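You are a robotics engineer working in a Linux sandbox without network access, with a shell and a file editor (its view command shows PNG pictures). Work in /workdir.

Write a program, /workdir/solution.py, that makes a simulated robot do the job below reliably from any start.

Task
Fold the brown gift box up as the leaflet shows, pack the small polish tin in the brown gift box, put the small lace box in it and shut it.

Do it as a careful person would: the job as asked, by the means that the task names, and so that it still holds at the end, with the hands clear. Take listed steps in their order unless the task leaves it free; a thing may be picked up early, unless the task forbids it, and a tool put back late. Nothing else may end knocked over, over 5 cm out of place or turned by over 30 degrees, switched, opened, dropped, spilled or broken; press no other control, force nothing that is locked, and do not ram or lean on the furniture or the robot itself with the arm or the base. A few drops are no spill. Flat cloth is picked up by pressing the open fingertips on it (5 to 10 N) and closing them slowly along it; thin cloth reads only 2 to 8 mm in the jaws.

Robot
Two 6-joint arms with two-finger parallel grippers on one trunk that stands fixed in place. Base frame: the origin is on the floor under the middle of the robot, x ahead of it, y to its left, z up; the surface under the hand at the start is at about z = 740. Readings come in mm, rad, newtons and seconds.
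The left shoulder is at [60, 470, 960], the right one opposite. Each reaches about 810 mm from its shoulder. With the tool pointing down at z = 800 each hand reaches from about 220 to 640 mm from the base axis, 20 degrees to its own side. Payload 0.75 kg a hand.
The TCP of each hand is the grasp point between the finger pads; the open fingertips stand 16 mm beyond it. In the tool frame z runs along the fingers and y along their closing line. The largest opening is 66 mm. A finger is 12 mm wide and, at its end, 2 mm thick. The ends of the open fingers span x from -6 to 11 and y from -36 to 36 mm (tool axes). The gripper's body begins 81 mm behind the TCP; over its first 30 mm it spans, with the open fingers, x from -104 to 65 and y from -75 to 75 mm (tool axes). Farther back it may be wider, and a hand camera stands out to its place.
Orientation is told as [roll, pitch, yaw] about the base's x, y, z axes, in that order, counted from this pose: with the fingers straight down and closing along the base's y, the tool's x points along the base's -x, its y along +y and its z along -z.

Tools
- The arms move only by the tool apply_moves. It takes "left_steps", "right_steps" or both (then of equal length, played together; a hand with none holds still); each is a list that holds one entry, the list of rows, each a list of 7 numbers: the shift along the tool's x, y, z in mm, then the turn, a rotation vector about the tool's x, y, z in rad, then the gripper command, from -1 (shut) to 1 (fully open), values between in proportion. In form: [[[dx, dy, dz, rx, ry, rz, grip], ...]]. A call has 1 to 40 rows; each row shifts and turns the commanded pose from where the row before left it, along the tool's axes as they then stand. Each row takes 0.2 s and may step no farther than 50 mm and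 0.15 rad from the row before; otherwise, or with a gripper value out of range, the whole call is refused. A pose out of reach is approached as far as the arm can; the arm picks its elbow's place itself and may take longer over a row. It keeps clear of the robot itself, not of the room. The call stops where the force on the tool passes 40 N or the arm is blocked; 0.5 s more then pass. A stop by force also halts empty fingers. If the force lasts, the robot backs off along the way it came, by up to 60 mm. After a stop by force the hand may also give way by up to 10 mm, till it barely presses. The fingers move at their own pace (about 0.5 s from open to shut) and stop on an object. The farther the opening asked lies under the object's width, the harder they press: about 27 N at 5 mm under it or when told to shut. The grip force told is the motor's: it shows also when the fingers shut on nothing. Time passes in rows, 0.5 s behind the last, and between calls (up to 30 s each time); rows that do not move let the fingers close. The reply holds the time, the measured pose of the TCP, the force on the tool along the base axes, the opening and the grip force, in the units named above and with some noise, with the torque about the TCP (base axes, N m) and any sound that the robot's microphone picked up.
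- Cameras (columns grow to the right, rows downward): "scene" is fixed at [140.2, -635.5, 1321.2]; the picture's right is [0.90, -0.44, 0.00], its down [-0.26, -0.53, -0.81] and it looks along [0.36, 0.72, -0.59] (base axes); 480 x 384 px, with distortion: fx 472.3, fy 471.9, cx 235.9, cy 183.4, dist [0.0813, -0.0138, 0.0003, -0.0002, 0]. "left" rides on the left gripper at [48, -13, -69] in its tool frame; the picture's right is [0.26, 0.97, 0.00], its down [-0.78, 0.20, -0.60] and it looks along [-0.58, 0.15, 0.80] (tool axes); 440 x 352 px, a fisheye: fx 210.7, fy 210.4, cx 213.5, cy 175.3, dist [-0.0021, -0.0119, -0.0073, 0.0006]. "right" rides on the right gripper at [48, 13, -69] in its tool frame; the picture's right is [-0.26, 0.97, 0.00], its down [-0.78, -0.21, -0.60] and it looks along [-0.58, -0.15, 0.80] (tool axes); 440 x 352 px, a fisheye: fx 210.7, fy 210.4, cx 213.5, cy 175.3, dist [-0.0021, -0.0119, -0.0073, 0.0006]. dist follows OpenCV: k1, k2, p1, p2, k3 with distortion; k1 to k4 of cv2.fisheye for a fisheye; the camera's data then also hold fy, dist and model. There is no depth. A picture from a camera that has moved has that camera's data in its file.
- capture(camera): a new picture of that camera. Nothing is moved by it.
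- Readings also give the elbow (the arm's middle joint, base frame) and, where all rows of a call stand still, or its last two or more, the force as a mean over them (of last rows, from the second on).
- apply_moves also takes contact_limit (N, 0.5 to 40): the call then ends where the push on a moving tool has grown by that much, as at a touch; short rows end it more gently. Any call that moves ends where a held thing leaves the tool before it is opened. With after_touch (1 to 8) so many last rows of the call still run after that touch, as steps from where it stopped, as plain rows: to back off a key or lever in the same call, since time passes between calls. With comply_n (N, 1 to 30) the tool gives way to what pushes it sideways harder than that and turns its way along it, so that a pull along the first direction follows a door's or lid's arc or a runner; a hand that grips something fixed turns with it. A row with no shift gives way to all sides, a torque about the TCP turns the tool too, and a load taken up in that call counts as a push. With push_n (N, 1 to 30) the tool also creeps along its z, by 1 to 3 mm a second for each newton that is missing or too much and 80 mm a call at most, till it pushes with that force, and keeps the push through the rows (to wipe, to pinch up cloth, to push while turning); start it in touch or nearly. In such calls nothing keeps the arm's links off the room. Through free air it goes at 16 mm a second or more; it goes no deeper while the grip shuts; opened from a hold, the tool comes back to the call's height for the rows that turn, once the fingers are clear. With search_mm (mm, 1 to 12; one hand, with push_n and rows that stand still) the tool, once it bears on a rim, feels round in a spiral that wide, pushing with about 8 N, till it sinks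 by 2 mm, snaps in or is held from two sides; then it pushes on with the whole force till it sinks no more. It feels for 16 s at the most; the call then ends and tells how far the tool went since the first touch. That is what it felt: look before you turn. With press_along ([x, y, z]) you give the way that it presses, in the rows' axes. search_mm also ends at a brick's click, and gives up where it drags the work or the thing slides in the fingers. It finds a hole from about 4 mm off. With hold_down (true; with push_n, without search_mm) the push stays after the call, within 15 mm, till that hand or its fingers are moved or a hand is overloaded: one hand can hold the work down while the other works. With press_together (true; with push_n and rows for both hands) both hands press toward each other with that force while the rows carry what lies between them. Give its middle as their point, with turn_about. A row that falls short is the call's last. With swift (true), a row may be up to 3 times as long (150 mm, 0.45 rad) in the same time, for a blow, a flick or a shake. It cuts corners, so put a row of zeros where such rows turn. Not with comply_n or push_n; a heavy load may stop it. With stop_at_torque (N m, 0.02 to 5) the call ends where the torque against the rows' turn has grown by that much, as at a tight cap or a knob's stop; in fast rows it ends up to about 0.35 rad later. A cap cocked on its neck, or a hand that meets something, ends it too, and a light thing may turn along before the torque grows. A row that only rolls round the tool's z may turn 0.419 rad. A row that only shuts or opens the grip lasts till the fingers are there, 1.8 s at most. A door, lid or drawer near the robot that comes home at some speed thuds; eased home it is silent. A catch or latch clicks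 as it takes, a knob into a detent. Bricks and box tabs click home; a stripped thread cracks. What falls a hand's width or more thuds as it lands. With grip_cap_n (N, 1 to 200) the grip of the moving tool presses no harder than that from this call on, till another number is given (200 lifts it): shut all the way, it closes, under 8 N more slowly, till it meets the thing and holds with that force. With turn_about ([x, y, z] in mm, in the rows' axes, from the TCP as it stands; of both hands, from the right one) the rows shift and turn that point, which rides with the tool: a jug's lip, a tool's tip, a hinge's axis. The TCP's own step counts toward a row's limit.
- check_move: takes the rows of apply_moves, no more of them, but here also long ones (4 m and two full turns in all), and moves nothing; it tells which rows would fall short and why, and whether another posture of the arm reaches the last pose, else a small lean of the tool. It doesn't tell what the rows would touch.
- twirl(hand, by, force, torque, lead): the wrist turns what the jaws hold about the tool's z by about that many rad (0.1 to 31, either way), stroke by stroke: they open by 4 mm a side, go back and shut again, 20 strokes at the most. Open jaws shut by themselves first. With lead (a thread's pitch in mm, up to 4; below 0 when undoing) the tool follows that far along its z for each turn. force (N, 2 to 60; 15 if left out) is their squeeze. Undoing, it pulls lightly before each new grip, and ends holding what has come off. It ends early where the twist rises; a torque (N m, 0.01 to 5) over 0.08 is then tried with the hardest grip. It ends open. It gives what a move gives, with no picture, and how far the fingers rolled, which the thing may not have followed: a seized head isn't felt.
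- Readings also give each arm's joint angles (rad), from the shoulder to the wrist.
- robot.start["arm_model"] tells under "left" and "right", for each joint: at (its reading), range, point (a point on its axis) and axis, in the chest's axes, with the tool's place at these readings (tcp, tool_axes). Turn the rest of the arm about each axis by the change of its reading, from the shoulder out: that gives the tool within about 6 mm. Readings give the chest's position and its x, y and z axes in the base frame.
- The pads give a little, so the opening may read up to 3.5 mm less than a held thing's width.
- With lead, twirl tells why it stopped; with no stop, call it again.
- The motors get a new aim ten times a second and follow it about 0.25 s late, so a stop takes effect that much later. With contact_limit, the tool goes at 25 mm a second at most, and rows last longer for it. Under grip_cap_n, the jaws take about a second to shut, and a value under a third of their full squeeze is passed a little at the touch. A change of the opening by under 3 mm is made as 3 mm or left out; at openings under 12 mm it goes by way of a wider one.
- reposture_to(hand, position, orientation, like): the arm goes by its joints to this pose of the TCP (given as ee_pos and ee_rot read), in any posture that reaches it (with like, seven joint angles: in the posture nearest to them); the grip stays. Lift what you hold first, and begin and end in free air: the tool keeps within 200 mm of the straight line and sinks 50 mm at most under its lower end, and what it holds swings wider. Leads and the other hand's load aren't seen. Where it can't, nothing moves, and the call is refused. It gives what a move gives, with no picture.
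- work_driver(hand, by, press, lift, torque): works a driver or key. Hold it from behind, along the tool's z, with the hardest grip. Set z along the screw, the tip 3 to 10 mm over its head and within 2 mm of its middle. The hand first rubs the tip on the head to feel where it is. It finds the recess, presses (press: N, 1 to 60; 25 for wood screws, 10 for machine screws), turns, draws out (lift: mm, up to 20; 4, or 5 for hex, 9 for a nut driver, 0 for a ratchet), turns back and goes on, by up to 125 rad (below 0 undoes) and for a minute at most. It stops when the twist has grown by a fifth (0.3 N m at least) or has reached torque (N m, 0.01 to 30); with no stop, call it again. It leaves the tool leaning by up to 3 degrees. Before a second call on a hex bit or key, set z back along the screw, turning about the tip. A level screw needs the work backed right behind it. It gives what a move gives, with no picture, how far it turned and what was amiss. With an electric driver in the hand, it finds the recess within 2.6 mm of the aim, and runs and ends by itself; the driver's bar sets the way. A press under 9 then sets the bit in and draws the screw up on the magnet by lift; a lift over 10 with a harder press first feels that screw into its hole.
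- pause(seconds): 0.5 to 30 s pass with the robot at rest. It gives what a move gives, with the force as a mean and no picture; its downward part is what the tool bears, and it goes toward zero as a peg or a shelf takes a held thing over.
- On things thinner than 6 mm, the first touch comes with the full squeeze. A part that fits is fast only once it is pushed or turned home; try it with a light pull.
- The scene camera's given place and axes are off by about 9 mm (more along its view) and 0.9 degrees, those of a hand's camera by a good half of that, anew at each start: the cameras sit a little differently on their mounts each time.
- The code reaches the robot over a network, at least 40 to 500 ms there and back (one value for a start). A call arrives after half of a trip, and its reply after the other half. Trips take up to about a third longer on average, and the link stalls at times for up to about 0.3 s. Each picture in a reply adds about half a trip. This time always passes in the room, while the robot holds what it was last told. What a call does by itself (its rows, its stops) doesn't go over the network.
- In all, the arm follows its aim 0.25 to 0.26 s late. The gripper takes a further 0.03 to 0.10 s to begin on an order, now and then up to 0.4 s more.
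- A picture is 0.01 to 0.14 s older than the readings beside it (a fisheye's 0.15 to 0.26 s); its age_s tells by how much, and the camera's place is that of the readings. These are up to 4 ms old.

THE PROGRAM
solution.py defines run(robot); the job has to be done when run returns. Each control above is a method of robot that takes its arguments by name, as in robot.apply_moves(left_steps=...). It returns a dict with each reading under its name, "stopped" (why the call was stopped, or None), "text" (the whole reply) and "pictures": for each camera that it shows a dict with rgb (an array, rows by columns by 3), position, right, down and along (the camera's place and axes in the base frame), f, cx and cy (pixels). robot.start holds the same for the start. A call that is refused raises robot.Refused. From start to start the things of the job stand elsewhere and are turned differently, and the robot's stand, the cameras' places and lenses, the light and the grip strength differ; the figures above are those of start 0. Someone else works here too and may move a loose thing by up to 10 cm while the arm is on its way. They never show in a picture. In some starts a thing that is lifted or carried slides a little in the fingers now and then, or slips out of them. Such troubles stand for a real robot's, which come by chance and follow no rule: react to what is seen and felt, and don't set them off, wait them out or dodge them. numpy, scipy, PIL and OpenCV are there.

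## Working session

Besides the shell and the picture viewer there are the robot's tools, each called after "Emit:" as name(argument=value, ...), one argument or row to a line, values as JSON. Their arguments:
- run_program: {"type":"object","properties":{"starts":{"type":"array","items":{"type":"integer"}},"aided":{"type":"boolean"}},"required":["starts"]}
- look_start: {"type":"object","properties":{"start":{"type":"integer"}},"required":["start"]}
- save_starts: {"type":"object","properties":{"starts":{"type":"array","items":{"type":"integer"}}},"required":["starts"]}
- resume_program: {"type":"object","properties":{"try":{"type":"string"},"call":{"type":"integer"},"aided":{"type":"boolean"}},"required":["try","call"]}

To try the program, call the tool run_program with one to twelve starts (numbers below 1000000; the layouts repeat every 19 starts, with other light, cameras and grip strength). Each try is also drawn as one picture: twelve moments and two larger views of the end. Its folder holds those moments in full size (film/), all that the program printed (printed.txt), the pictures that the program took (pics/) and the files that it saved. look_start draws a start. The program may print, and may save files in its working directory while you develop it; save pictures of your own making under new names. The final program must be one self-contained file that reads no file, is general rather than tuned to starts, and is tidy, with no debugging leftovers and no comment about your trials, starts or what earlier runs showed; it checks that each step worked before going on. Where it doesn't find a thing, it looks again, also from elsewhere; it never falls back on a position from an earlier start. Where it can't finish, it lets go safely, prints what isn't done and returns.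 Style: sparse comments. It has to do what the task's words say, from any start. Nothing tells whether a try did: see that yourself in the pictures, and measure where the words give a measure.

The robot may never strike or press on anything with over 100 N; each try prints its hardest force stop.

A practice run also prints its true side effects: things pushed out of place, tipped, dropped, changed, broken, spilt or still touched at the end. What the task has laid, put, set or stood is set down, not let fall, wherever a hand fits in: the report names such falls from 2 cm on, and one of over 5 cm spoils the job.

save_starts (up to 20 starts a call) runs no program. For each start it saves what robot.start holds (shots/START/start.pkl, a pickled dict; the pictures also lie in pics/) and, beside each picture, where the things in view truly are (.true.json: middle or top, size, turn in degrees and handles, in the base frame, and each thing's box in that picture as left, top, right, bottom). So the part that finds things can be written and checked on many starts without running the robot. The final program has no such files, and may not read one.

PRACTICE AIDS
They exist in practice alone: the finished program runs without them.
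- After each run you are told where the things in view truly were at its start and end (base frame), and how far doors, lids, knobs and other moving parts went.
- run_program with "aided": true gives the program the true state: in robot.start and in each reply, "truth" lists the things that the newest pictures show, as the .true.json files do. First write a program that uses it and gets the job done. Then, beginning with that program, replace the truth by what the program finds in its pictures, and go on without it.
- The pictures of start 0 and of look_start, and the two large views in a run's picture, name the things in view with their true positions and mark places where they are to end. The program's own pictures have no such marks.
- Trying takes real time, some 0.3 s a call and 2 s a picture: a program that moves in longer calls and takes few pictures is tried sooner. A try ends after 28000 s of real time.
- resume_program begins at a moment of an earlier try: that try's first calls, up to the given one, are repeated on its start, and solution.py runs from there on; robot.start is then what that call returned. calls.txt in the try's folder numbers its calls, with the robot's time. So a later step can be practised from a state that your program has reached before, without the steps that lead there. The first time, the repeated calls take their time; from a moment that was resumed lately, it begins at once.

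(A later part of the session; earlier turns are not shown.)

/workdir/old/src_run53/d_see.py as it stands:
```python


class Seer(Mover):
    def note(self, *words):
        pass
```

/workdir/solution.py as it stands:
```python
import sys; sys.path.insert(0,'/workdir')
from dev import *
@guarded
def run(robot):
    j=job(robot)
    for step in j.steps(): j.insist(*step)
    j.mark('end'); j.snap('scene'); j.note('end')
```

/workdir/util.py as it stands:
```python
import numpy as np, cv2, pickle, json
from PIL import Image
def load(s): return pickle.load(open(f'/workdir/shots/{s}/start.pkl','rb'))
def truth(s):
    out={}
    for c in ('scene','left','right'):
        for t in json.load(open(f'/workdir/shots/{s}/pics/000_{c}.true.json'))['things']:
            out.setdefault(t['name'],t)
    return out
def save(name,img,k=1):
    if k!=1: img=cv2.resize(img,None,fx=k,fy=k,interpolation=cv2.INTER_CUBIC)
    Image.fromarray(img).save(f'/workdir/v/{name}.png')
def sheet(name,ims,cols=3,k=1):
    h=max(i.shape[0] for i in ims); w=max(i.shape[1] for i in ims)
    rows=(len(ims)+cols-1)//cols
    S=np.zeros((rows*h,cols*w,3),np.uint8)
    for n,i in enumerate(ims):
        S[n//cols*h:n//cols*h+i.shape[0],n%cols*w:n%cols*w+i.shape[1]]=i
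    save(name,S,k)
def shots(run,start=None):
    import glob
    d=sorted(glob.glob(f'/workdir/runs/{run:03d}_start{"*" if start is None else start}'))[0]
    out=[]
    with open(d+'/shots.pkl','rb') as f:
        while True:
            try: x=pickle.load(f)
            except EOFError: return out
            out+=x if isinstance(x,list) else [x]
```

```bash
cd /workdir && for s in 65 84 28 29 31; do echo == $s; awk '/shutting the box/{f=1} f' runs/067_start$s/log.txt | cut -c1-220 | head -24; done; cat dev.py | head -120
```

```text
== 65
== shutting the box call 573 t=0 cpu=979
573 search 143 [ 419. -131.  344.] 8.0 Le[ 1  1 10] Re[-2  2 -2] | 
573 shift right [ 419. -131.  344.] 0.0 Le[ 1  1 10] Re[-2  2 -2] | 
582 fit 2 () 0.76 3452 820.0 | #111 d(-1 1 -0.0) iw:98/87 rfe:94/90 lfe:95/90 llw:105/101 | x=422 y=-134 yaw=343
582 do shut left 2.4 | 
590 half Le[4 5 1] Re[6 3 2] | bw=91 lid=56
597 tucked | x=420 y=-139 lf=131
598 down Re[-1  3  2] | lid=60
599 down Re[-1  3  2] | lid=66
600 down Re[0 2 3] | lid=73 lf=124
601 out | lid=80 lf=96
603 front Re[ 5 10 19] | rlw=106
604 bear Le[-1  1 -4] Re[ 5 10 18] | rlw=109
605 bear Le[-1  1 -4] Re[ 4  9 17] | rlw=113
606 bear Le[-1  1 -5] Re[ 5  7 14] | rlw=118
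607 bear Le[-1  1 -5] Re[ 0 -2 -3] | y=-140 lid=92 lf=88 rlw=145
613 fit 2 () 0.89 2045 763.0 | #113 d(-1 2 0.2) iw:99/87 lf:106/92 rfe:96/90 ls:95/90 lfe:95/90 llw:105/101 | bw=87 lid=84 lf=92 rlw=106
619 fit 4 () 0.88 3625 1233.0 | #115 d(-1 3 0.2) iw:99/87 lf:106/92 rfe:97/90 ls:96/90 lfe:95/90 llw:105/101 | 
619 do latch right 1.3 | 
623 bear Le[-2  2  4] Re[ 4 -3 -1] | lid=94 lf=86 rlw=103
628 fit 2 () 0.91 2185 546.0 | #117 d(-1 3 0.1) iw:99/87 lf:65/86 rfe:97/90 ls:96/90 lfe:95/90 llw:105/101 | 
634 fit 4 () 0.91 4218 1127.0 | #119 d(-1 2 0.1) iw:99/87 lf:65/86 rs:95/90 rfe:98/90 ls:96/90 lfe:95/90 | 
== end call 634 t=2254 cpu=1033
635 end | 
== 84
== shutting the box call 505 t=0 cpu=690
505 search 120 [ 378. -153.  339.] 8.0 Le[-4  2  1] | 
505 shift right [ 378. -153.  339.] 0.0 Le[-4  2  1] | 
514 fit 2 () 0.79 3380 922.0 | #98 d(-1 1 0.1) lfe:86/90 llw:102/98 | x=377 y=-155 yaw=339
514 do shut left 2.4 Le[-4  1  2] Re[ 1 -2  3] | 
522 half | y=-159 bw=91 lid=56
529 tucked Le[-1 -4  1] | x=374 y=-162 lf=132
530 down Le[-2 -2  2] Re[2 2 3] | lid=62 lf=130
531 down | lid=70
532 down Le[-1 -2  3] | lid=75 lf=125
533 out Re[3 0 3] | lid=81 lf=95
535 front Le[-3 -2 -2] Re[ 4 10 19] | rlw=106
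536 bear Le[-2 -2 -3] Re[ 6  9 18] | rlw=109
537 bear Le[-3 -2 -4] Re[ 5  7 16] | rlw=114
538 bear Le[-4 -2 -6] Re[ 6  6 14] | rlw=120
539 bear Le[-4 -1 -7] Re[ 2 -3 -3] | x=369 y=-164 lid=92 lf=88 rlw=145 llw=102
545 fit 2 () 0.89 1846 750.0 | #100 d(0 2 0.1) lf:111/91 ls:95/90 lfe:85/90 llw:102/98 | bw=87 lid=87 lf=91 rlw=106 lbe=90 llw=98
551 fit 4 () 0.89 3416 1201.0 | #102 d(-0 1 0.1) lf:111/91 ls:96/90 lfe:85/90 llw:102/98 | 
551 do latch right 1.1 Le[-3 -1  3] | 
559 fit 2 () 0.93 1978 587.0 | #104 d(0 1 0.0) lf:64/86 rs:95/91 ls:96/90 lfe:85/90 llw:102/98 | lid=93 lf=86 rlw=103
565 fit 4 () 0.92 3847 1189.0 | #106 d(0 1 -0.1) lf:63/86 rs:95/91 ls:96/90 lfe:85/90 llw:101/98 | 
== end call 565 t=1902 cpu=753
566 end Le[-4 -1  3] | 
== 28
== shutting the box call 387 t=0 cpu=186
387 do shut right 2.0 Le[-1  4  4] Re[-3  2 -4] | 
395 half Le[-3 -2  7] Re[ 6  4 -2] | y=62 bw=91 lid=58 lfe=90
402 tucked Re[6 0 1] | bw=84 lid=66 lf=122
403 down Le[ 4  2 -1] Re[5 0 1] | lid=71 lf=125 rbe=89
404 down Re[ 4  3 -1] | y=59 lid=77 lf=114
405 down Le[0 6 3] Re[ 4  3 -4] | lid=86 lf=92
406 out Re[ 4  3 -4] | rfe=94
408 front Re[ 4  6 -7] | lid=92 lf=87 rfe=90
409 bear Re[ 5  6 -8] | lid=95 lf=85
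415 fit 2 () 0.91 1970 551.0 | #69 d(1 -0 -0.2) wt:96/89 iw:83/90 lf:57/84 rs:94/91 rfe:94/90 ls:96/92 | lfe=94
421 fit 4 () 0.90 4026 1083.0 | #71 d(1 0 -0.1) wt:96/89 iw:83/90 lf:57/84 rs:95/91 rfe:94/90 ls:98/92 | 
== end call 421 t=1561 cpu=212
422 end Re[ 2  2 -2] | 
== 29
== shutting the box call 393 t=0 cpu=205
393 do shut right 2.1 | 
400 half Le[1 1 4] | bw=91 lid=55
407 tucked Re[-2 -5  3] | y=64 lf=130
408 down Le[0 6 1] Re[-2 -3  3] | lid=62
409 down Le[-2  6  1] Re[-2 -3  3] | lid=68
410 down Le[1 5 1] Re[-2 -4  3] | lid=73 lf=127
411 out | bw=87 lid=81 lf=94
413 front Le[-8  8 19] | rbe=90
414 bear Le[-6  9 17] Re[-1  0 -3] | 
415 bear Le[-6  9 16] Re[-1  0 -4] | llw=108
416 bear Le[-6  8 15] Re[-1  1 -4] | llw=110
417 bear Le[-5  7 13] Re[ 0  1 -4] | llw=114
423 fit 2 () 0.89 2107 593.0 | #73 d(-2 -2 -0.0) wt:93/88 iw:86/91 lf:59/87 rlw:103/94 ls:93/90 lfe:95/90 | y=67 bw=88 lid=93 lf=87 rlw=94 llw=103
429 fit 4 () 0.93 3804 1127.0 | #75 d(-3 -2 0.2) iw:86/91 lf:58/87 rs:95/90 rlw:103/94 ls:96/90 lfe:95/90 | 
== end call 429 t=1562 cpu=231
430 end | 
== 31
== shutting the box call 400 t=0 cpu=190
400 do shut right 2.2 Re[-1  5 -6] | 
407 half Re[4 3 0] | y=63 bw=91 lid=60 lfe=90
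413 tucked Le[ 3  2 -6] Re[ 3 -1  1] | y=65 bw=88 lid=63 lf=130
414 down Le[ 5  5 -8] Re[3 1 2] | lid=68
415 down Le[-4  3 -1] Re[3 1 2] | lid=73
416 down Re[3 1 3] | lid=79 lf=120
417 out Re[3 3 1] | lid=82 lf=93
419 front Le[-10  10  18] Re[ 3  3 -1] | 
420 bear Le[-7 11 16] Re[ 3  4 -1] | llw=107
421 bear Le[-7 11 15] Re[ 3  4 -2] | llw=110
422 bear Le[-6 10 14] Re[ 4  4 -2] | llw=113
423 bear Le[ 0  4 -4] Re[ 4  5 -3] | y=68 lid=93 lf=87 llw=132
429 fit 2 () 0.87 2096 518.0 | #72 d(0 3 0.5) wt:101/89 iw:83/90 lf:83/87 rlw:104/94 | bw=88 rlw=94 lfe=93 lbe=90 llw=103
== end call 429 t=0 cpu=200
430 end Re[ 2  6 -3] | 
"""harness: logging against truth, checkpoints"""
import sys,glob,pickle,os,time,traceback
from scipy.optimize import least_squares
SRC=''.join(open(f).read() for f in sorted(glob.glob('/workdir/src/*.py')))
open('/tmp/all.py','w').write(SRC); exec(compile(SRC,'/tmp/all.py','exec'))
np.set_printoptions(precision=1,suppress=True,linewidth=200)
DRY=bool(os.environ.get('DRY'))
def from_truth(t,box):
    t={x['name'][15:] or 'base':x for x in t if x['name'].startswith('brown gift box') and 'inside' not in x['name']}
    box=box.but({k:x['now'] for k,x in t.items() if 'now' in x})
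    if 'base' in t: box=box.but({'x':t['base']['centre'][0],'y':t['base']['centre'][1],'yaw':t['base']['yaw']%360})
    keys=['x','y','yaw','z','rock','roll']+[k for k in CREASES if k not in t]; v0=np.array([box[k] for k in keys],float)
    def res(v):
        F=box.but(dict(zip(keys,v))).frames(); r=[(v-v0)[3:]*.003]
        for k,x in t.items():
            if k=='base': r.append(F[k][1]-x['centre'])
            else:
                R,o=F[PANELS[k][0]]; a=R@PANELS[k][2][:,0]; d=x['pivot']-(R@PANELS[k][1]+o); r.append(d if 'ear' in k else d-a*(a@d))
        return np.concatenate(r)
    s=least_squares(res,v0,loss='soft_l1',max_nfev=15); x=s.x.copy(); x[3:]=(x[3:]+150)%360-150; return box.but(dict(zip(keys,x)))
def short(k): return ''.join(w[0] for w in k.split()) if ' ' in k else k
def show(box,old=None): return ' '.join(f'{short(k)}={v:.0f}' for k,v in box.v.items() if abs(v-(old[k] if old else 0))>(2 if old else 1.4))
def diff(a,b,t=3.5): return 'd(%.0f %.0f %.1f) '%(a['x']-b['x'],a['y']-b['y'],(a['yaw']-b['yaw']+180)%360-180)+' '.join(f'{short(k)}:{a[k]:.0f}/{b[k]:.0f}' for k in list(a.v)[3:] if abs(a[k]-b[k])>t)
FMAX=31
class Spy:
    def __init__(s,robot,n): s.r=robot; s.n=n; s.start=robot.start; s.last=robot.start; s.Refused=getattr(robot,'Refused',Exception); s.sounds=[]; s.truth=[]
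    def __getattr__(s,k):
        def f(**kw):
            r=getattr(s.r,k)(**kw); s.n+=1; s.last=r
            s.sounds+=[f'F{h[0]}={norm(r[h+"_ft_force"]):.0f}@{s.n}' for h in HANDS if h+'_ft_force' in r and norm(r[h+'_ft_force'])>FMAX]
            s.truth=(s.truth if k=='capture' else [])+list(r.get('truth') or [])
            s.sounds+=[l[:250 if 'reach' in l else 60] for l in r['text'].split('\n') if not DRY and any(w in l for w in('sound','click','thud','heard','out of reach'))]
            return r
        return f
Top=[c for c in list(globals().values()) if isinstance(c,type) and issubclass(c,Mover)][-1]
class Dev(Top):
    shown=None; verbose=False
    def note(s,*a,box=None):
        if DRY and a[0] in('held','top','over','down','pinched','rocked','level','seat','seated','table','touch','lid','free','half','tucked','out','front','gripped','set down','pushed'): return
        if a[0]=='search' and a[1]==0: return
        o=[]; ref=box or s.box
        for h,arm in s.arm.items():
            e=arm.tip()[0]-arm.goal()[0]
            if norm(e)>3.5 and ref and not box: o.append(h[0].upper()+'e'+str((ref.axes().T@e).round().astype(int)))
        t=s.robot.truth
        now=from_truth(t,ref) if ref and any('gift' in x['name'] for x in t) else None
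        txt=''
        if now is not None: txt=show(now,s.shown); s.shown=now
        if box: txt=f'#{len(SHOTS)-1} '+(diff(box,now)+' | '+txt if now else show(box))
        if a[0] in('spot','locate'):
            for x in t[::-1]:
                if a[1] in x['name'] and 'goal' not in x['name']: txt=f"#{len(SHOTS)-1} true {np.array(x['centre'])} yaw {x.get('yaw')}"; break
        print(s.robot.n,*a,*o,'|',txt,*s.robot.sounds,file=LOG,flush=True); s.robot.sounds=[]
    def note_(s,*a,**k): pass
    def send(s,rows,**k):
        try: r=Top.send(s,rows,**k)
        finally:
            for h,way in rows.items():
                a=s.arm[h]; L=[a.links(w[0]) for w in way]; low=[norm(l[3][3]-a.shoulder) for l in L if l[0][2]<TABLE+60]
                if low:
                    with open('forces.txt','a') as f: print(s.robot.n,h,round(min(low)),round(low[-1]),round(max(low)),round(norm(way[-1][2]),1),round(norm(s.robot.last.get(h+'_ft_force',0)),1),[x.name for x in traceback.extract_stack()[-5:-1] if x.name not in('move','grip','send')][-1],file=f)
        if s.verbose and not DRY:
            f=[x.name for x in traceback.extract_stack()[-4:-1]]
            s.note(' ',[x for x in f if x not in('move',)][-1],*[h[0].upper()+str((s.box.axes().T@(s.arm[h].tip()[0]-s.box.at([0,0,0]))).round().astype(int))+'w%.0f'%s.arm[h].opening for h in rows])
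        if DRY:
            for h in rows:
                c=clearance(s.balls_of(h),s.fixtures()[:4],s.balls_of(OTHER[h]))
                if c<0: print(s.robot.n,'TIGHT',h,round(float(c)),round(float(clearance(s.balls_of(h),s.fixtures()[:4]))))
        return r
    def snap(s,c):
        if DRY: return
        r=s.robot.capture(camera=c); SHOTS.append(dict(cam=c,pic=r['pictures'][c],q={h:a.q.copy() for h,a in s.arm.items()},w={h:a.opening for h,a in s.arm.items()},truth=r.get('truth'),prior=s.box and s.box.v,n=s.robot.n,errors=dict(s.errors)))
        with open('shots.pkl','ab') as f: pickle.dump(SHOTS[-1],f)
        return r
    def view(s,c,picture=None):
        if picture is None: picture=s.robot.start['pictures'][c] if DRY else s.snap(c)['pictures'][c]
        return Top.view(s,c,picture)
    def mark(s,name):
        d={k:v for k,v in s.__dict__.items() if k!='robot'}
        MARKS[name]=pickle.dumps((d,s.robot.n)); pickle.dump(MARKS,open('marks.pkl','wb')); print(f'== {name} call {s.robot.n} t={s.robot.last.get("time_s",0):.0f} cpu={time.process_time():.0f}',file=LOG,flush=True)
class DryDev(Dev):
    def get_bearings(s):
        from util import truth
        T=truth(s.robot.r.n); b=T['brown gift box']; s.box=Box(*b['centre'][:2],b['yaw']%360); s.margin=13
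        for k,n in(('tin','small polish tin'),('lace box','small lace box')): s.things[k]=np.r_[T[n]['centre'][:2],TABLE],turn(2,rad(T[n].get('yaw') or 0))
        n=s.robot.r.n%19; e=308 if n in(1,11,6,8) else 258; Q=turn(2,rad(-45 if n in(8,16) else 0))
        s.rims=[(Q@[-1.,0,0],-e),(Q@[0,-1.,0],{8:225,16:179}.get(n,272))]
        near,S={8:(np.array([552,-515,740.]),turn(2,rad(-138))),16:(np.array([644,-384,740.]),turn(2,rad(-130)))}.get(n,(np.array([730+e-258,-6,740.]),turn(2,rad(-97))))
        y0={8:485,16:530}.get(n,440 if e==258 else 392)
        s.clutter=[block((e+95+85*k,y0-25,0),(e+145+85*k,y0+25,65),Q,(0,0,740)) for k in range(3)]+[block((e+60,y0+50,0),(e+330,y0+130,65),Q,(0,0,740))]
        s.leaflet=[block((-212,-98,0),(212,98,12),S,near),block((-212,0,0),(212,98,180),S,near),block((-212,0,0),(212,40,300),S@turn(0,-rad(27)),near-98*S[:,1])]
        for h in HANDS: s.anchor(h)
        s.home(*HANDS)
    def look(s,*a,**k): pass
    glance=locate=look
    def drift(s,*a): return 0*UP
    def spot(s,h,name,near,reach): R=s.arm[h].goal()[1]; s.things[name]=near,s.things[name][1] if reach>50 else turn(2,np.arctan2(-R[0,1],R[1,1]))
SHOTS=[];MARKS={};LOG=None
def rundir(n,start=None): return sorted(glob.glob(f'/workdir/runs/{n:03d}_start{"*" if start is None else start}'))[0]
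def log(*a): print(*a,file=LOG,flush=True)
def job(robot,run=None,mark=None,start=None):
    global LOG; LOG=sys.stdout if DRY else open('log.txt','w'); C=DryDev if DRY else Dev
    if run is None:
        j=C(Spy(robot,0))
        if not DRY: pickle.dump(robot.start,open('start.pkl','wb'))
    else:
        d,n=pickle.loads(pickle.load(open(rundir(run,start)+'/marks.pkl','rb'))[mark]); j=C.__new__(C); j.clicks=0; j.clutter=[]; j.random=np.random.default_rng(0); j.__dict__.update(d); j.robot=Spy(robot,n)
    if DRY: robot.job=j
    return j
def guarded(f):
    def run(robot):
        try: f(robot)
        except Exception: traceback.print_exc(limit=-4,file=LOG); LOG.flush()
    return run
```

```bash
cd /workdir && grep -n "^def \|^class \|    def " src/d_see.py && awk '/^class Seer/{f=1} f' src/d_see.py
```

```text
6:def edge_samples():
28:def stacked(box):
32:def seen_edges(box, eye):
56:def blur(image, sigma):
60:def sample(image, u):
67:class View:
70:    def __init__(self, picture):
87:    def project(self, points, pose=None):
99:    def response(self, u, along, sigma):
107:    def support(self, points, steps, sigma, shifts=None):
115:    def match(self, points, steps, reach):
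129:def solve(errors, x, prior, spread, weight, scale, rounds=3):
140:def placed(box, edges):
146:def outline(box, view):
150:def support(views, box, sigma):
154:def slide(views, box, reach, swing, step):
171:def refine(views, box, prior, spread, reaches=(5, 3, 2)):
178:        def errors(x):
188:def agreement(views, box):
200:def track(views, prior, loose, reach=24, swing=8):
204:    def merit(box, sigma=1):
207:    def best_of(boxes, reaches):
224:def aligned(view, edges, reaches):
230:    def pose(x):
249:def find_blank(view):
274:def on_board(flat):
278:def find_leaflet(views, near, reach=480):
300:def find_rims(views, box, leaflet):
318:def inside(rims, points):
322:def onto_table(rims, points, margin):
328:def find_clutter(views, known, rims):
352:def ringed(view, places):
359:def find_thing(views, name, near, reach, blocks, rims, ruled_out=()):
365:    def rate(middle, reach, step, yaws):
395:def carried(view, box, to_box):
402:class Seer(Mover):
403:    def __init__(self, robot):
410:    def camera(self, hand, q, errors):
415:    def view(self, camera, picture=None):
424:    def survey(self):
442:    def vantages(self, hand, count, seed):
462:    def calibrate(self, seed):
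482:    def adjust(self, views):
490:            def errors(x):
505:    def get_bearings(self):
525:    def peer(self, target, distance, unlike=()):
527:        def plan(hand):
542:    def cheapest(planner, *options):
552:    def locate(self, name, near, views=()):
579:    def grounded(self, places):
583:    def home(self, *hands, aside=0):
600:    def fit(self, views, guesses, loose, *wide):
606:    def look(self, loose=None, others=()):
627:    def glance(self, *hands, loose=None):
637:    def drift(self, hand, point, loose=None):
class Seer(Mover):
    def __init__(self, robot):
        super().__init__(robot)
        self.box, self.mount, self.errors = None, {}, {h: np.zeros(12) for h in HANDS}
        for hand, arm in self.arm.items():
            view, (p, R) = View(robot.start['pictures'][hand]), arm.pose(arm.q)
            self.mount[hand] = R.T @ view.R, R.T @ (view.p - p)

    def camera(self, hand, q, errors):
        """A hand camera's true pose; errors are the joints' offsets and the mount's shift and turn."""
        p, R = self.arm[hand].pose(q + errors[:6])
        return R @ from_vec(errors[9:]) @ self.mount[hand][0], p + R @ (self.mount[hand][1] + errors[6:9])

    def view(self, camera, picture=None):
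        view = View(picture or self.robot.capture(camera=camera)['pictures'][camera])
        view.camera = camera
        if camera in HANDS:
            R = view.R @ self.mount[camera][0].T
            view.q = self.arm[camera].solve(view.p - R @ self.mount[camera][1], R)[0]
            view.R, view.p = self.camera(camera, view.q, self.errors[camera])
        return view

    def survey(self):
        """Finds the blank and the leaflet roughly, if need be from other places high above the table."""
        views = [self.view(*item) for item in self.robot.start['pictures'].items()]
        for hand, arm in self.arm.items():
            self.anchor(hand)
        for heading in (30, 0, 60, -30, None):
            found = [(view, box) for view in views for box in [find_blank(view)] if box]
            if found and max(view.score for view, _ in found) > 110 or heading is None:
                break
            for hand, side in zip(HANDS, (-1, 1)):
                p = self.arm[hand].shoulder + turn(2, rad(side * heading)) @ [340, 0, 110]
                self.travel(hand, p, aim(side * heading, 10), WIDE, [block((0, -900, 0), (900, 900, 1020))])
            views = [self.view(camera) for camera in ('scene', *HANDS)]
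        if not found:
            raise Trouble('the flat box is nowhere to be seen')
        self.box = max(found, key=lambda item: item[0].score)[1]
        self.leaflet = find_leaflet([carried(view, box, self.box) for view, box in found], self.box.at([0, 0, 0]))

    def vantages(self, hand, count, seed):
        """Poses as unlike each other as may be, from which the hand's camera sees the blank."""
        arm, target = self.arm[hand], self.box.at([0, 50, 0])
        heading = deg(np.arctan2(*(target - arm.shoulder)[1::-1]))
        c = np.random.default_rng(seed).uniform((-40, -15, -35, -100, 230), (40, 40, 35, 100, 360), (3000, 5))
        Rs = aim(heading + c[:, 0], *c[:, 1:4].T)
        Rm, pm = self.mount[hand]
        sight = Rs @ Rm @ unit([0, -.3, 1])
        ps = target - sight * c[:, 4:] - Rs @ pm
        q, spare = arm.solve(ps, Rs)[:2]
        room = clearance(arm.balls(ps, Rs, WIDE), self.fixtures(), self.balls_of(OTHER[hand]), 0)
        good = np.flatnonzero((spare > 25) & (room > 60) & (ps[:, 2] > TABLE + 120) & (sight[:, 2] < -.66) & (abs(q[:, 3]) < 1.1))
        if len(good) < count:
            raise Trouble(f'the {hand} hand cannot get a look at the box')
        q = q[good] * (4, 2, 2, 1.5, 1.5, .6)
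        chosen = [norm(q - q.mean(0), axis=1).argmax()]
        while len(chosen) < count:
            chosen.append(norm(q[:, None] - q[chosen], axis=2).min(1).argmax())
        return [(ps[good[i]], Rs[good[i]]) for i in sorted(chosen, key=lambda i: q[i, 5])]

    def calibrate(self, seed):
        """Learns both arms' joint offsets and camera mounts from pictures of the flat blank."""
        views, below = [], [block((0, -900, 0), (900, 900, TABLE + 90))]
        for hand in HANDS:
            for p, R in self.vantages(hand, 8, seed):
                try:
                    self.travel(hand, p, R, WIDE, below, rest=2)
                except Trouble as why:
                    self.note('VANTAGE', why)  # dev
                    self.anchor(hand)
                    continue
                view = self.view(hand)
                box = find_blank(view)
                if box:
                    views.append(carried(view, box, self.box))
            self.stand_by(hand, below)
        views = self.adjust(views)
        self.home(*HANDS)
        return views

    def adjust(self, views):
        keys = ['x', 'y', 'yaw', *CREASES]
        spread = np.r_[50, 50, 10, [.7] * len(CREASES), np.tile([.01, .01, .01, .035, .035, .06] + [5] * 3 + [.008] * 3, 2)]
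        x = prior = np.r_[[self.box[k] for k in keys], np.zeros(24)]
        for scales in ((30, 10, 3, 1), (1, .6)):
            edges = [seen_edges(self.box, view.p) for view in views]
            normal, target, weight = map(np.concatenate, zip(*[view.match(*placed(self.box, e), 2) for view, e in zip(views, edges)]))

            def errors(x):
                self.box, self.errors = self.box.but(dict(zip(keys, x))), dict(zip(HANDS, np.split(x[len(keys):], 2)))
                (Rs, ts), u = stacked(self.box), []
                for view, (owner, spots, _) in zip(views, edges):
                    view.R, view.p = self.camera(view.camera, view.q, self.errors[view.camera])
                    u.append(view.project(np.einsum('nij,nj->ni', Rs[owner], spots) + ts[owner]))
                return ((np.concatenate(u) - target) / normal).real

            for scale in scales:
                x = solve(errors, x, prior, spread, weight * .3, scale)
            errors(x)
        for hand in HANDS:
            self.arm[hand].offset = self.errors[hand][:6]
        return [view for view in views if agreement([view], self.box)[0] > .7]

    def get_bearings(self):
        """Calibrates the arms and finds the blank, the leaflet, the table's edges and the things to pack."""
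        self.survey()
        for seed in range(3):
            views = self.calibrate(seed)
            self.note('calibrated', len(views), *[(deg(e[:6]), e[6:9]) for e in self.errors.values()])  # dev
            if min(sum(view.camera == h for view in views) for h in HANDS) >= 6:
                break
            self.look()
        else:
            raise Trouble('the pictures of the flat box do not agree')
        self.margin = 13
        self.leaflet = find_leaflet(views, self.leaflet[0][1] * [1, 1, 0] + TABLE * UP, 72) if self.leaflet else \
            find_leaflet(views, self.box.at([0, 0, 0]))
        self.rims = find_rims(views, self.box, self.leaflet)
        self.locate('lace box', self.box.at([0, 0, 0]), views)
        self.locate('tin', self.things['lace box'][0], views)
        self.clutter = find_clutter(views, self.box.blocks() + self.fixtures(), self.rims)
        self.note('scene', self.leaflet and self.leaflet[0][1], [round(float(r[1])) for r in self.rims], len(self.clutter))  # dev

    def peer(self, target, distance, unlike=()):
        """A picture from above a place, by the hand that gets there best and from a new side."""
        def plan(hand):
            heading = deg(np.arctan2(*(target - self.arm[hand].shoulder)[1::-1]))
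            c = grid((0, 25, -25), range(-20, 41, 10), (0, 20, -20), (0, 40, 90))
            Rs, (Rm, pm) = aim(heading + c[:, 0], c[:, 1], c[:, 2]), self.mount[hand]
            sight = Rs @ Rm @ unit([0, -.4, 1])
            ps = target - sight * (distance + c[:, 3:]) - Rs @ pm
            liking = abs(c[:, 0]) / 25 + 12 * (1 + sight[:, 2]) + c[:, 3] / 40 + sum(3 * (sight @ other > .95) for other in unlike)
            i, cost = self.choose(hand, ps[:, None], Rs, WIDE, liking, self.box.blocks(), self.balls_of(OTHER[hand]))
            return dict(p=ps[i], R=Rs[i], cost=cost + norm(ps[i] - self.arm[hand].shoulder) / 200)

        hand, best = self.cheapest(plan)
        self.travel(hand, best['p'], best['R'], WIDE, self.box.blocks(), rest=2)
        return self.view(hand)

    @staticmethod
    def cheapest(planner, *options):
        """The hand whose plan costs less, and that plan."""
        plans = []
        for hand, *choice in itertools.product(HANDS, *options):
            with contextlib.suppress(Blocked):
                plans.append((hand, planner(hand, *choice)))
        if not plans:
            raise Blocked('neither hand gets there')
        return min(plans, key=lambda item: item[1]['cost'])

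    def locate(self, name, near, views=()):
        """Looks over the table, nearest places first, till one picture is beyond doubt or two from different sides agree."""
        views, checked = list(views), []
        targets = sorted(grid((330, 480), range(-630, 451, 180), [TABLE]), key=lambda p: norm(p - near))
        targets = [p for p in [near, *targets] if inside(self.rims, p) > -60]
        while len(checked) < 12:
            place, S, scores = near, None, np.zeros(1)
            if views:
                ruled_out = [p for p in checked if sum(norm(p - other) < 30 for other in checked) > 1]
                place, S, scores = find_thing(views, name, near, 420, self.leaflet + self.box.blocks(['base']), self.rims, ruled_out)
                self.note('locate', name, place, np.sort(scores)[-3:].round(2).tolist())  # dev
            sights = [unit(place - view.p) for view, score in zip(views, scores) if score > .5]
            plain = any(score > .8 and norm(place - view.p) < 400 for view, score in zip(views, scores))
            if plain or np.sum(scores > .72) > 1 and any(a @ b < .97 for a in sights for b in sights):
                self.things[name] = self.grounded(place), S
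                return
            with contextlib.suppress(Blocked):
                if scores.max() > (.55 if targets else .3):
                    checked.append(place)
                    views.append(self.peer(place, 240, sights))
                elif targets:
                    near = targets.pop(0)
                    views.append(self.peer(near, 290))
                else:
                    break
        raise Trouble(f'the {name} is nowhere to be seen')

    def grounded(self, places):
        local = (places - self.box.at([0, 0, 0])) @ self.box.axes()
        return places * [1, 1, 0] + (TABLE + CARD * (abs(local[..., :2]) < (86, 66)).all(-1))[..., None] * UP

    def home(self, *hands, aside=0):
        """The hands go to where their cameras see the box; one that is hemmed in waits for the other."""
        centre, queue = self.box.at([0, 30, 0]), list(hands)
        for turns, hand in enumerate(queue):
            span = (centre - self.arm[hand].shoulder) * [1, 1, 0]
            c = grid(np.array([0, 12, -12, 24, -24]) + aside * np.sign(span[1]), (22, 32), (0, 40, 80, 130), (0, 50))
            Rs = aim(deg(np.arctan2(span[1], span[0])) + c[:, 0], c[:, 1])
            ps = centre + Rs[:, :, 1] @ turn(2, rad(90)).T * (170 + c[:, 2:3]) + (220 + c[:, 3:]) * UP
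            liking = abs(c[:, 0] - c[0, 0]) / 12 + (c[:, 1] - 22) / 8 + c[:, 2] / 30 + c[:, 3] / 40
            try:
                i, _ = self.choose(hand, ps[:, None], Rs, WIDE, liking, self.box.blocks(), self.balls_of(OTHER[hand]))
                self.travel(hand, ps[i], Rs[i], WIDE, self.box.blocks(), rest=1)
            except Blocked:
                if turns or len(hands) < 2:
                    raise
                queue.append(hand)

    def fit(self, views, guesses, loose, *wide):
        box = max((track(views, guess, loose, *wide) for guess in guesses),
                  key=lambda box: support(views, box, 1) - sum(min(abs(box[k] - self.box[k]) * .7, 10) for k in loose))
        self.note('fit', len(views), wide, '%.2f %d' % agreement(views, box), support(views, box, 1).round(), box=box)  # dev
        return box, agreement(views, box)[0]

    def look(self, loose=None, others=()):
        """Finds the box again. In doubt, the hands look from other sides too, and the search is widened."""
        loose, guesses = loose or {}, [self.box, *others]
        views = [self.view(h) for h in HANDS]
        box, share = self.fit(views, guesses, loose)
        if share < .62:
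            box, share = max((box, share), self.fit(views, guesses, loose, 120, 36), key=lambda item: item[1])
        if share < .62 or any(abs(box[k] - self.box[k]) > 14 for k in loose if 'ear' not in k or self.box[k] > 45):
            self.box = box if share > .62 else self.box
            for hand in HANDS:
                with contextlib.suppress(Blocked):
                    self.home(hand, aside=-50)
                    views.append(self.view(hand))
                    self.home(hand)
            box, share = self.fit(views, [box, *guesses], loose)
            if share < .58:
                box, share = self.fit(views, [box, *guesses], {**{k: (box[k] - 40, box[k] + 40) for k in CREASES}, **loose}, 160, 60)
        if share < .5:
            raise Trouble('the box is not to be made out')
        self.box = box

    def glance(self, *hands, loose=None):
        """Finds the box from where the hands are, where it should be or else farther off."""
        views = [self.view(hand) for hand in hands]
        box, share = self.fit(views, [self.box], loose or {})
        if share < .55:
            box, share = max((box, share), self.fit(views, [self.box], loose or {}, 120, 36), key=lambda item: item[1])
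        if share < .5:
            raise Trouble('the box is not where it was')
        self.box = box

    def drift(self, hand, point, loose=None):
        """How far a point of the box has just been dragged, as far as this hand's camera can tell."""
        box, share = self.fit([self.view(hand)], [self.box], loose or {})
        moved = box.at(point) - self.box.at(point)
        if share < .6 or norm(moved) > 20:
            return 0 * UP
        self.box = box
        return moved
```

```bash
cd /workdir && cat mk.py summ.py vt.py | head -90; for s in 73 31 65 28; do grep -h "spot" runs/067_start$s/log.txt | tail -4 | cut -c1-160; done
```

```text
"""python3 mk.py [run starts(comma list) 'mark' [nsteps [v]]] -> writes the dev solution.py"""
import sys,pickle,glob
H="import sys; sys.path.insert(0,'/workdir')\nfrom dev import *\n@guarded\ndef run(robot):\n"
E="    j.mark('end'); j.snap('scene'); j.note('end')\n"
if len(sys.argv)<2:
    open('solution.py','w').write(H+"    j=job(robot)\n    for step in j.steps(): j.insist(*step)\n"+E)
else:
    RUN,key=int(sys.argv[1]),sys.argv[3]; import os; os.environ['DRY']='1'; from dev import *
    for start in map(int,sys.argv[2].split(',')):
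        M=pickle.load(open(rundir(RUN,start)+'/marks.pkl','rb')); name=[k for k in M if key in k][0]
        print(name,'try',os.path.basename(rundir(RUN,start)),'call',pickle.loads(M[name])[1])
    k=[s[0] for s in Top.steps(Top.__new__(Top))].index(name); n=int(sys.argv[4]) if len(sys.argv)>4 else 99
    open('solution.py','w').write(H+f"    j=job(robot,{RUN},{name!r},robot.n if DRY else int(os.getcwd().split('start')[-1])); j.verbose={len(sys.argv)>5}\n    for step in j.steps()[{k}:{k+n}]: j.insist(*step)\n"+E)
import sys,glob,re
for d in sorted(glob.glob(f'runs/{int(sys.argv[1]):03d}_*'),key=lambda d:int(d.split('start')[1])):
    L=open(d+'/log.txt').read().split('\n'); out=[]; cur=''; n={}
    for l in L:
        if l.startswith('=='): cur=re.sub(r'(folding|raising|packing)( up| in)? the ','',l[3:l.index(' call')]); cpu=l.split('cpu=')[1]
        if re.match(r'\d+ (do|tin|lace box) ',l): n[cur]=n.get(cur,0)+1
        for k in ('TROUBLE ','INSIST ','VANTAGE '):
            if k in l: out.append(cur+': '+k[0]+' '+l.split(k)[1][:48])
    err=[l for l in L if re.match(r'\w+(\.\w+)?(Error|Trouble|Blocked|Refused)?: ',l)]
    print(d.split('_')[1],'RETRY',{k:v for k,v in n.items() if v>1},'shifts',sum(' shift ' in l for l in L),'cpu',cpu,[f'{o} x{out.count(o)}' for o in dict.fromkeys(out)],err[-1:] or '',cur)
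"""vision test helpers on recorded shots"""
import os; os.environ['DRY']='1'
import dev; from dev import *
from util import load,save,sheet,shots,truth
dev.LOG=sys.stdout
def offline(run,start,mark):
    st,n=pickle.loads(pickle.load(open(rundir(run,start)+'/marks.pkl','rb'))[mark]); j=Dev.__new__(Dev); j.__dict__.update(st)
    return j,shots(run,start)
def vw(j,s): return Top.view(j,s['cam'],s['pic'])
def draw(v,box,k=2,col=(0,255,0),im=None):
    im=cv2.resize(np.asarray(v.picture['rgb']),None,fx=k,fy=k,interpolation=cv2.INTER_CUBIC) if im is None else im
    for u in (v.project(outline(box,v)[0] if isinstance(box,Box) else box)+.5+.5j)*k-.5-.5j: cv2.circle(im,(int(round(u.real)),int(round(u.imag))),1 if k>1 else 0,col,-1)
    return im
def label(im,t): im=im.copy(); cv2.putText(im,str(t),(3,18),0,.6,(0,255,0),2); return im
577 spot tin [ 353.3 -508.1  740. ] 1.0 Re[ 2  6 -3] | #108 true [ 362. -508.  749.] yaw -131.0
594 spot tin [453.3 -67.5 742.8] 1.0 Le[ 3 -2  4] Re[-1  1  4] | #111 true [461. -68. 752.] yaw -164.0
609 spot lace box [ 394.3 -582.9  740. ] 0.98 Re[-2 -4  2] | #116 true [ 403. -584.  749.] yaw -85.0
626 spot lace box [408.4  -8.9 742.8] 0.98 Le[ 3 -1  5] Re[3 1 6] | #119 true [413. -11. 752.] yaw -63.0
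358 spot tin [375.3 320.6 740. ] 1.0 Le[ 4  1 -2] Re[ 2  5 -1] | #59 true [379. 316. 749.] yaw -85.0
374 spot tin [384.7  87.3 742.8] 1.0 Le[ 1 -3  4] Re[3 6 2] | #62 true [384.  82. 752.] yaw -78.0
380 spot lace box [495.3 294.6 740. ] 0.98 Re[-1  5  2] | #65 true [499. 287. 749.] yaw -61.0
396 spot lace box [448.1  43.8 742.8] 0.98 Re[-2  5  4] | #68 true [446.  39. 752.] yaw -33.0
530 spot tin [ 296.1 -549.1  740. ] 1.0 Re[-4 -1 -2] | #98 true [ 297. -550.  749.] yaw 138.0
547 spot tin [ 286.9 -227.6  742.8] 1.0 Le[1 3 7] Re[3 2 1] | #101 true [ 287. -229.  752.] yaw 107.0
553 spot lace box [ 375.  -466.3  740. ] 0.98 Le[1 0 7] Re[-2 -4 -1] | #104 true [ 376. -468.  749.] yaw -142.0
569 spot lace box [ 346.9 -265.2  742.8] 0.98 Le[ 0  1 10] | #107 true [ 348. -268.  752.] yaw 147.0
345 spot tin [361.1 317.9 740. ] 1.0 | #56 true [360. 317. 749.] yaw -43.0
361 spot tin [387.8  80.  742.8] 1.0 Re[0 2 4] | #59 true [387.  79. 752.] yaw -36.0
367 spot lace box [489.1 259.9 740. ] 0.97 Re[-2  3 -2] | #62 true [488. 260. 749.] yaw -112.0
383 spot lace box [451.8  40.1 742.8] 0.96 Le[ 0 -2  6] Re[-3  2 -4] | #65 true [452.  39. 752.] yaw 148.0
```

```bash
cd /workdir && sed -n 140,222p src/d_see.py && cat ed.py && sed -n 1,117p src/b_arm.py | grep -v '^$' | sed -n 1,110p
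```

```text
def placed(box, edges):
    owner, spots, along = edges
    Rs, ts = stacked(box)
    return np.einsum('nij,nj->ni', Rs[owner], spots) + ts[owner], np.einsum('nij,nj->ni', Rs[owner], along) * SPACING


def outline(box, view):
    return placed(box, seen_edges(box, view.p))


def support(views, box, sigma):
    return sum(view.support(*outline(box, view), sigma) for view in views)


def slide(views, box, reach, swing, step):
    """The places on the table, within reach and swing of the box's own, that the pictures bear out best."""
    shifts = grid(*[np.arange(-reach, reach + 1, step)] * 2, [0])
    turns = np.arange(-swing, swing + .1, step * .4)
    centre, scores = box.at([0, 0, 0]), 0
    for view in views:
        points, steps = [a[::int(step / 2)] for a in outline(box, view)]
        scores += np.array([view.support((points - centre) @ S.T + centre, steps @ S.T, step * .4, shifts)
                            for S in turn(2, rad(turns))]) if len(points) else np.zeros((len(turns), len(shifts)))
    found = []
    for _ in range(4):
        i, k = np.unravel_index(scores.argmax(), scores.shape)
        found.append(box.but({'x': box['x'] + shifts[k, 0], 'y': box['y'] + shifts[k, 1], 'yaw': box['yaw'] + turns[i]}))
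        scores[np.ix_(abs(turns - turns[i]) < step * 1.3, norm(shifts - shifts[k], axis=1) < step * 3)] = -np.inf
    return found


def refine(views, box, prior, spread, reaches=(5, 3, 2)):
    keys = list(spread)
    for reach in reaches:
        edges = [seen_edges(box, view.p) for view in views]
        matches = [view.match(*placed(box, e), reach) for view, e in zip(views, edges)]
        normal, target, weight = map(np.concatenate, zip(*matches))

        def errors(x):
            Rs, ts = stacked(box.but(dict(zip(keys, x))))
            u = [view.project(np.einsum('nij,nj->ni', Rs[owner], spots) + ts[owner]) for view, (owner, spots, _) in zip(views, edges)]
            return ((np.concatenate(u) - target) / normal).real

        x = solve(errors, *(np.array([b[k] for k in keys], float) for b in (box, prior, spread)), weight, reach * .35, 2)
        box = box.but(dict(zip(keys, x)))
    return box


def agreement(views, box):
    """Of the edges that should show: the share that does, and their length in pixels."""
    found = length = 1e-3
    for view in views:
        points, steps = outline(box, view)
        u = view.project(points)
        share = np.minimum(abs(view.project(points + steps) - u), 6) * sample(view.clear, u)
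        _, target, weight = view.match(points, steps, 2)
        found, length = found + share @ ((weight > .1) & (abs(target - u) < 1.5)), length + share.sum()
    return found / length, length


def track(views, prior, loose, reach=24, swing=8):
    """The box as the pictures show it; loose gives the range of each angle that may have changed much."""
    spread = {'x': 50, 'y': 50, 'yaw': 20, 'z': .2, 'rock': .2, 'roll': .2, **{k: 3 for k in CREASES}, **{k: 30 for k in loose}}

    def merit(box, sigma=1):
        return support(views, box, sigma) - sum(min(abs(box[k] - prior[k]) * .7, 20) for k in loose)

    def best_of(boxes, reaches):
        return max((refine(views, box, prior, spread, reaches) for box in boxes), key=merit)

    box = best_of(slide(views, prior, reach, swing, 4 if reach < 40 else 8), (4, 2) if reach < 40 else (7, 4, 2))
    for _ in range(3):
        before = merit(box)
        for name, (low, high) in loose.items():
            angles = np.arange(low, high + 1, 3 if name in CREASES else 1)
            scores = np.r_[-np.inf, [merit(box.but({name: a}), 1.5) for a in angles], -np.inf]
            peaks = [i for i in np.argsort(-scores[1:-1]) if scores[i + 1] >= max(scores[i], scores[i + 2])]
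            box = max(box, best_of([box.but({name: angles[i]}) for i in peaks[:3]], (3, 2)), key=merit)
        box = max(box, best_of(slide(views, box, 6, 1.6, 2)[:2], (2, 2)), key=merit)
        if merit(box) < before + 8:
            break
    return refine(views, box, prior, spread, (2,))

"""edit helpers"""
class F:
    def __init__(s,n): s.n='/workdir/src/'+n.removesuffix('.py')+'.py' if '/' not in n else n; s.s=open(s.n).read()
    def rep(s,a,b,new):
        i=s.s.index(a); j=s.s.index(b,i) if b else len(s.s); s.s=s.s[:i]+new+s.s[j:]; return s
    def sub(s,a,b):
        assert s.s.count(a)==1,(a,s.s.count(a)); s.s=s.s.replace(a,b); return s
    def save(s): open(s.n,'w').write(s.s)
TIP = np.array([3., 0, 16])
WIDE = 66.
UPPER, FORE, HAND = np.array([60., 0, 300]), 300., 200.
FLANGE = turn(1, -np.pi / 2) @ DOWN
STIFFNESS = np.array([130, 275, 230, 30, 37, 15.])
PLATFORM = block((-300, -700, 600), (183, 700, 843))
# Balls that cover a hand: x, y, z, radius, share of the half opening in y, and slack where it has to come close.
BALLS = np.array(
    [(x, s * y, z, r, s, slack) for s in (1, -1) for x, y, z, r, slack in (
        (3, 2, 10, 4, 22), (-2, 5, -1, 6, 12), (8, 5, -1, 6, 12), (-6, 8.5, -15, 8, 6), (10, 8.5, -15, 8, 6),
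        (-10, 14, -35, 11, 0), (13, 14, -35, 11, 0), (-17, 17, -56, 12, 0), (19, 17, -56, 12, 0))]
    + [(0, y, -84, 20, 0, 0) for y in (-57, -28, 0, 28, 57)]
    + [(48, 13, -76, 16, 0, 0), (48, -13, -76, 16, 0, 0), (28, 0, -100, 20, 0, 0), (-78, 0, -100, 31, 0, 0),
       (-45, 0, -108, 22, 0, 0), (0, 0, -122, 38, 0, 0), (0, 0, -165, 32, 0, 0), (0, 0, -200, 36, 0, 0)], float)
FOREARM = np.array([.2, .4, .6])
RADII = np.r_[BALLS[:, 3], 32 + 0 * FOREARM]
SLACK = np.r_[BALLS[:, 5], 0 * FOREARM]
class Arm:
    """One arm's kinematics, and commands that make up for its soft, sticking joints."""
    def __init__(self, start, hand):
        self.hand = hand
        model = start['arm_model'][hand]
        self.shoulder = np.array(model['point'][1]) + [0, 0, round(start['chest position'][2], -1)]
        self.limits = np.delete(np.array(model['range']), 2, 0)
        self.offset = np.zeros(6)
        self.lag = np.array([[-2.5, 5.5, 0, -3, -3, -2], [2.5, 47.5, 11, 2, 5, 2]]) / 1000
        self.sense = np.zeros(6, int)
        self.read(start)
        self.width = WIDE
        self.settle()
    def read(self, reply):
        R = Rotation.from_euler('xyz', reply[self.hand + '_ee_rot']).as_matrix() @ DOWN
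        self.q = self.solve(reply[self.hand + '_ee_pos'] + R @ TIP, R)[0]
        self.opening = reply[self.hand + '_opening']
    def settle(self):
        """The command is the measured pose again, as after a stop."""
        self.wanted, self.sent, self.force = self.q.copy(), self.pose(self.q), np.zeros(3)
    def links(self, q):
        waist = turn(2, -q[0])
        elbow = self.shoulder + waist @ turn(1, q[1]) @ UPPER
        fore = waist @ turn(1, q[1] + q[2] - np.pi / 2)
        wrist = elbow + FORE * fore[:, 0]
        rolled = fore @ turn(0, -q[3])
        R = rolled @ turn(1, q[4]) @ turn(0, -q[5]) @ FLANGE
        axes = np.array([-UP, waist[:, 1], waist[:, 1], -fore[:, 0], rolled[:, 1], -R[:, 2]])
        return wrist + R @ (TIP + HAND * UP), R, axes, np.array([self.shoulder] * 2 + [elbow] + [wrist] * 3)
    def pose(self, q):
        return self.links(q)[:2]
    def tip(self):
        return self.pose(self.q + self.offset)
    def goal(self):
        return self.pose(self.wanted + self.offset)
    def solve(self, p, R):
        """Joint angles for the middle of the fingertips, the reach to spare, the elbow and the wrist."""
        wrist = p - R @ (TIP + HAND * UP)
        d = wrist - self.shoulder
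        r, z, upper = np.hypot(d[..., 0], d[..., 1]), d[..., 2], norm(UPPER)
        span = np.hypot(r, z)
        a = np.arctan2(r, z) - np.arccos(np.clip((upper ** 2 + span ** 2 - FORE ** 2) / (2 * upper * span), -1, 1))
        b = np.arctan2(r - upper * np.sin(a), z - upper * np.cos(a))
        heading = np.arctan2(d[..., 1], d[..., 0])
        M = np.swapaxes(turn(2, heading) @ turn(1, b - np.pi / 2), -1, -2) @ R @ FLANGE.T
        lift = a - np.arctan2(UPPER[0], UPPER[2])
        q = np.stack([-heading, lift, b - lift, -np.arctan2(M[..., 1, 0], -M[..., 2, 0]),
                      np.arccos(np.clip(M[..., 0, 0], -1, 1)), -np.arctan2(M[..., 0, 1], M[..., 0, 2])], -1)
        room = np.minimum(q - self.offset - self.limits[:, 0], self.limits[:, 1] - q + self.offset).min(-1)
        spare = np.minimum(np.minimum(600 - span, (room - .03) * 300), (q[..., 4] - .3) * 300)
        elbow = self.shoulder + upper * np.stack([np.sin(a) * np.cos(heading), np.sin(a) * np.sin(heading), np.cos(a)], -1)
        return q, spare, elbow, wrist
    def balls(self, p, R, width):
        local = BALLS[:, :3] - TIP + np.asarray(width, float)[..., None, None] / 2 * BALLS[:, 4:5] * [0, 1, 0]
        _, _, elbow, wrist = self.solve(p, R)
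        fore = wrist[..., None, :] + (elbow - wrist)[..., None, :] * FOREARM[:, None]
        return np.concatenate([p[..., None, :] + local @ np.swapaxes(R, -1, -2), fore], -2)
    def trailing(self, q):
        p, R, axes, at = self.links(q)
        masses = ((.8, (at[1] + at[2]) / 2), (.9, (at[2] + at[3]) / 2), (.9, p - 146 * R[:, 2]))
        load = sum(m * axes[1] @ np.cross(c - at[1], -9.81e-3 * UP) for m, c in masses)
        lag = self.lag[self.sense, np.arange(6)]
        lag[1] += (load - 8.7) * (.0015, .0043)[self.sense[1]]
        return lag
    def row(self, q, width, force):
        p, _, axes, at = self.links(q + self.offset)
        give = np.cross(axes, p - at) / 1000 / STIFFNESS[:, None]
        load, more = give @ force, give @ (force - self.force)
        step = q - self.wanted + .3 * more * (load * more > 0)
        self.sense = np.where(abs(step) > 2e-4, step < 0, self.sense).astype(int)
        self.wanted, self.width, self.force = q, width, force
        command = np.clip(q - self.trailing(q) + load, self.limits[:, 0] + .004, self.limits[:, 1] - .004)
        (p0, R0), (p1, R1) = self.sent, self.pose(command)
        shift, spin = R0.T @ (p1 - R1 @ TIP - p0) + TIP, to_vec(R0.T @ R1)
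        share = min(1, 48 / (norm(shift) + 1e-9), .145 / (norm(spin) + 1e-9))
        R1 = R0 @ from_vec(spin * share)
        self.sent = p0 + R0 @ (shift * share - TIP) + R1 @ TIP, R1
        return [*map(float, shift * share), *map(float, spin * share), float(np.clip(2 * width / WIDE - 1, -1, 1))]
    def learn(self):
        error = self.wanted - self.q
        short = (error < 0) == self.sense
        self.lag[self.sense, np.arange(6)] -= np.clip(error, -.02, .02) * np.where(short, .8, .7)
        return np.where(short | (abs(error) < .0015), self.wanted, self.q)
```

```bash
cd /workdir && python3 summ.py 67 | cut -c1-700; for s in 73 92 65 84; do echo == $s; grep -n -B3 "TROUBLE" runs/067_start$s/log.txt | grep -v " fit " | cut -c1-200 | head -24; done
```

```text
start28 RETRY {} shifts 4 cpu 212 []  end
start29 RETRY {} shifts 4 cpu 231 []  end
start31 RETRY {} shifts 5 cpu 200 []  end
start65 RETRY {'making room': 2, 'shutting the box': 2} shifts 11 cpu 1033 ['lid: T stopped in row 5 (right hand): the force on the  x1', 'lid: T stopped in row 6 (right hand): the force on the  x1']  end
start73 RETRY {'making room': 5, 'shutting the box': 3} shifts 10 cpu 1342 ['making room: T the box is not where it was Le[4 0 3] Re[-4  1   x1', 'making room: T the lace box does not stay put |  x1', 'making room: T the box is not where it was |  x1', 'lid: T stopped in row 6 (right hand): the force on the  x1']  end
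start84 RETRY {'making room': 2, 'lace box': 2, 'shutting the box': 2} shifts 7 cpu 753 ['lace box: T the lace box is not in the jaws |  x1']  end
start92 RETRY {'making room': 5, 'left side': 2, 'rolling the inner wall over': 2, 'lace box': 2, 'shutting the box': 8} shifts 9 cpu 1834 ['making room: T the box is not where it was |  x2', 'making room: T the lace box does not stay put |  x1', 'shutting the box: I it did not take Re[ 5  8 -9] |  x1'] ['dev.Trouble: it did not take'] shutting the box
== 73
21-83 set down 41.2 Le[4 0 3] | 
22:85 TROUBLE the box is not where it was Le[4 0 3] Re[-4  1  1] | 
--
27-102 spot lace box [523.4  59.7 740. ] 0.98 | #31 true [531.  61. 749.] yaw -125.0
28-104 spot lace box [523.4  59.7 740. ] 0.95 | #32 true [531.  61. 749.] yaw -125.0
29-106 spot lace box [524.4  59.7 740. ] 0.98 | #33 true [531.  61. 749.] yaw -125.0
30:106 TROUBLE the lace box does not stay put | 
--
39-138 set down 41.2 Re[ 2 -4  6] | 
40:140 TROUBLE the box is not where it was | 
--
51-174 ease 39.8 Le[ 1  1 -5] | 
52-174 push right [ 523. -160.] 15.8 Le[ 1  1 -5] | 
53-179 down Le[-1  2 -5] Re[-1 -5  1] | 
54:180 TROUBLE stopped in row 6 (right hand): the force on the tool passed its limit at 40 N (the readings are from after the | 
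== 92
19-77 set down 41.4 | 
20:79 TROUBLE the box is not where it was | 
--
28-109 set down 41.4 | 
29:111 TROUBLE the box is not where it was | 
--
34-128 spot lace box [522.9  57.4 740. ] 0.98 | #35 true [531.  59. 749.] yaw -124.0
35-130 spot lace box [520.9  59.4 740. ] 0.96 | #36 true [531.  59. 749.] yaw -124.0
36-132 spot lace box [522.9  58.4 740. ] 0.98 | #37 true [531.  59. 749.] yaw -124.0
37:132 TROUBLE the lace box does not stay put | 
== 65
32-105 ease 7.7 | 
33-105 push right [ 507. -157.] 7.5 | 
34-108 down Le[ 0 -2  6] | 
35:109 TROUBLE stopped in row 5 (right hand): the force on the tool passed its limit at 40 N (the readings are from after the | 
--
37-119 ease 7.7 Re[ 1  3 -2] | 
38-119 push right [ 508. -157.] 7.5 Re[ 1  3 -2] | 
39-122 down Le[ 0 -2  6] | 
40:123 TROUBLE stopped in row 6 (right hand): the force on the tool passed its limit at 40 N (the readings are from after the | 
== 84
138-463 lace box right 1.1 [36.  3.  0.  0.] Re[ 2 -2 -5] | 
139-465 spot lace box [ 354.5 -471.4  740. ] 0.98 | #86 true [ 354. -471.  749.] yaw 128.0
140-470 gripped 0.0 | 
141:470 TROUBLE the lace box is not in the jaws | 
```

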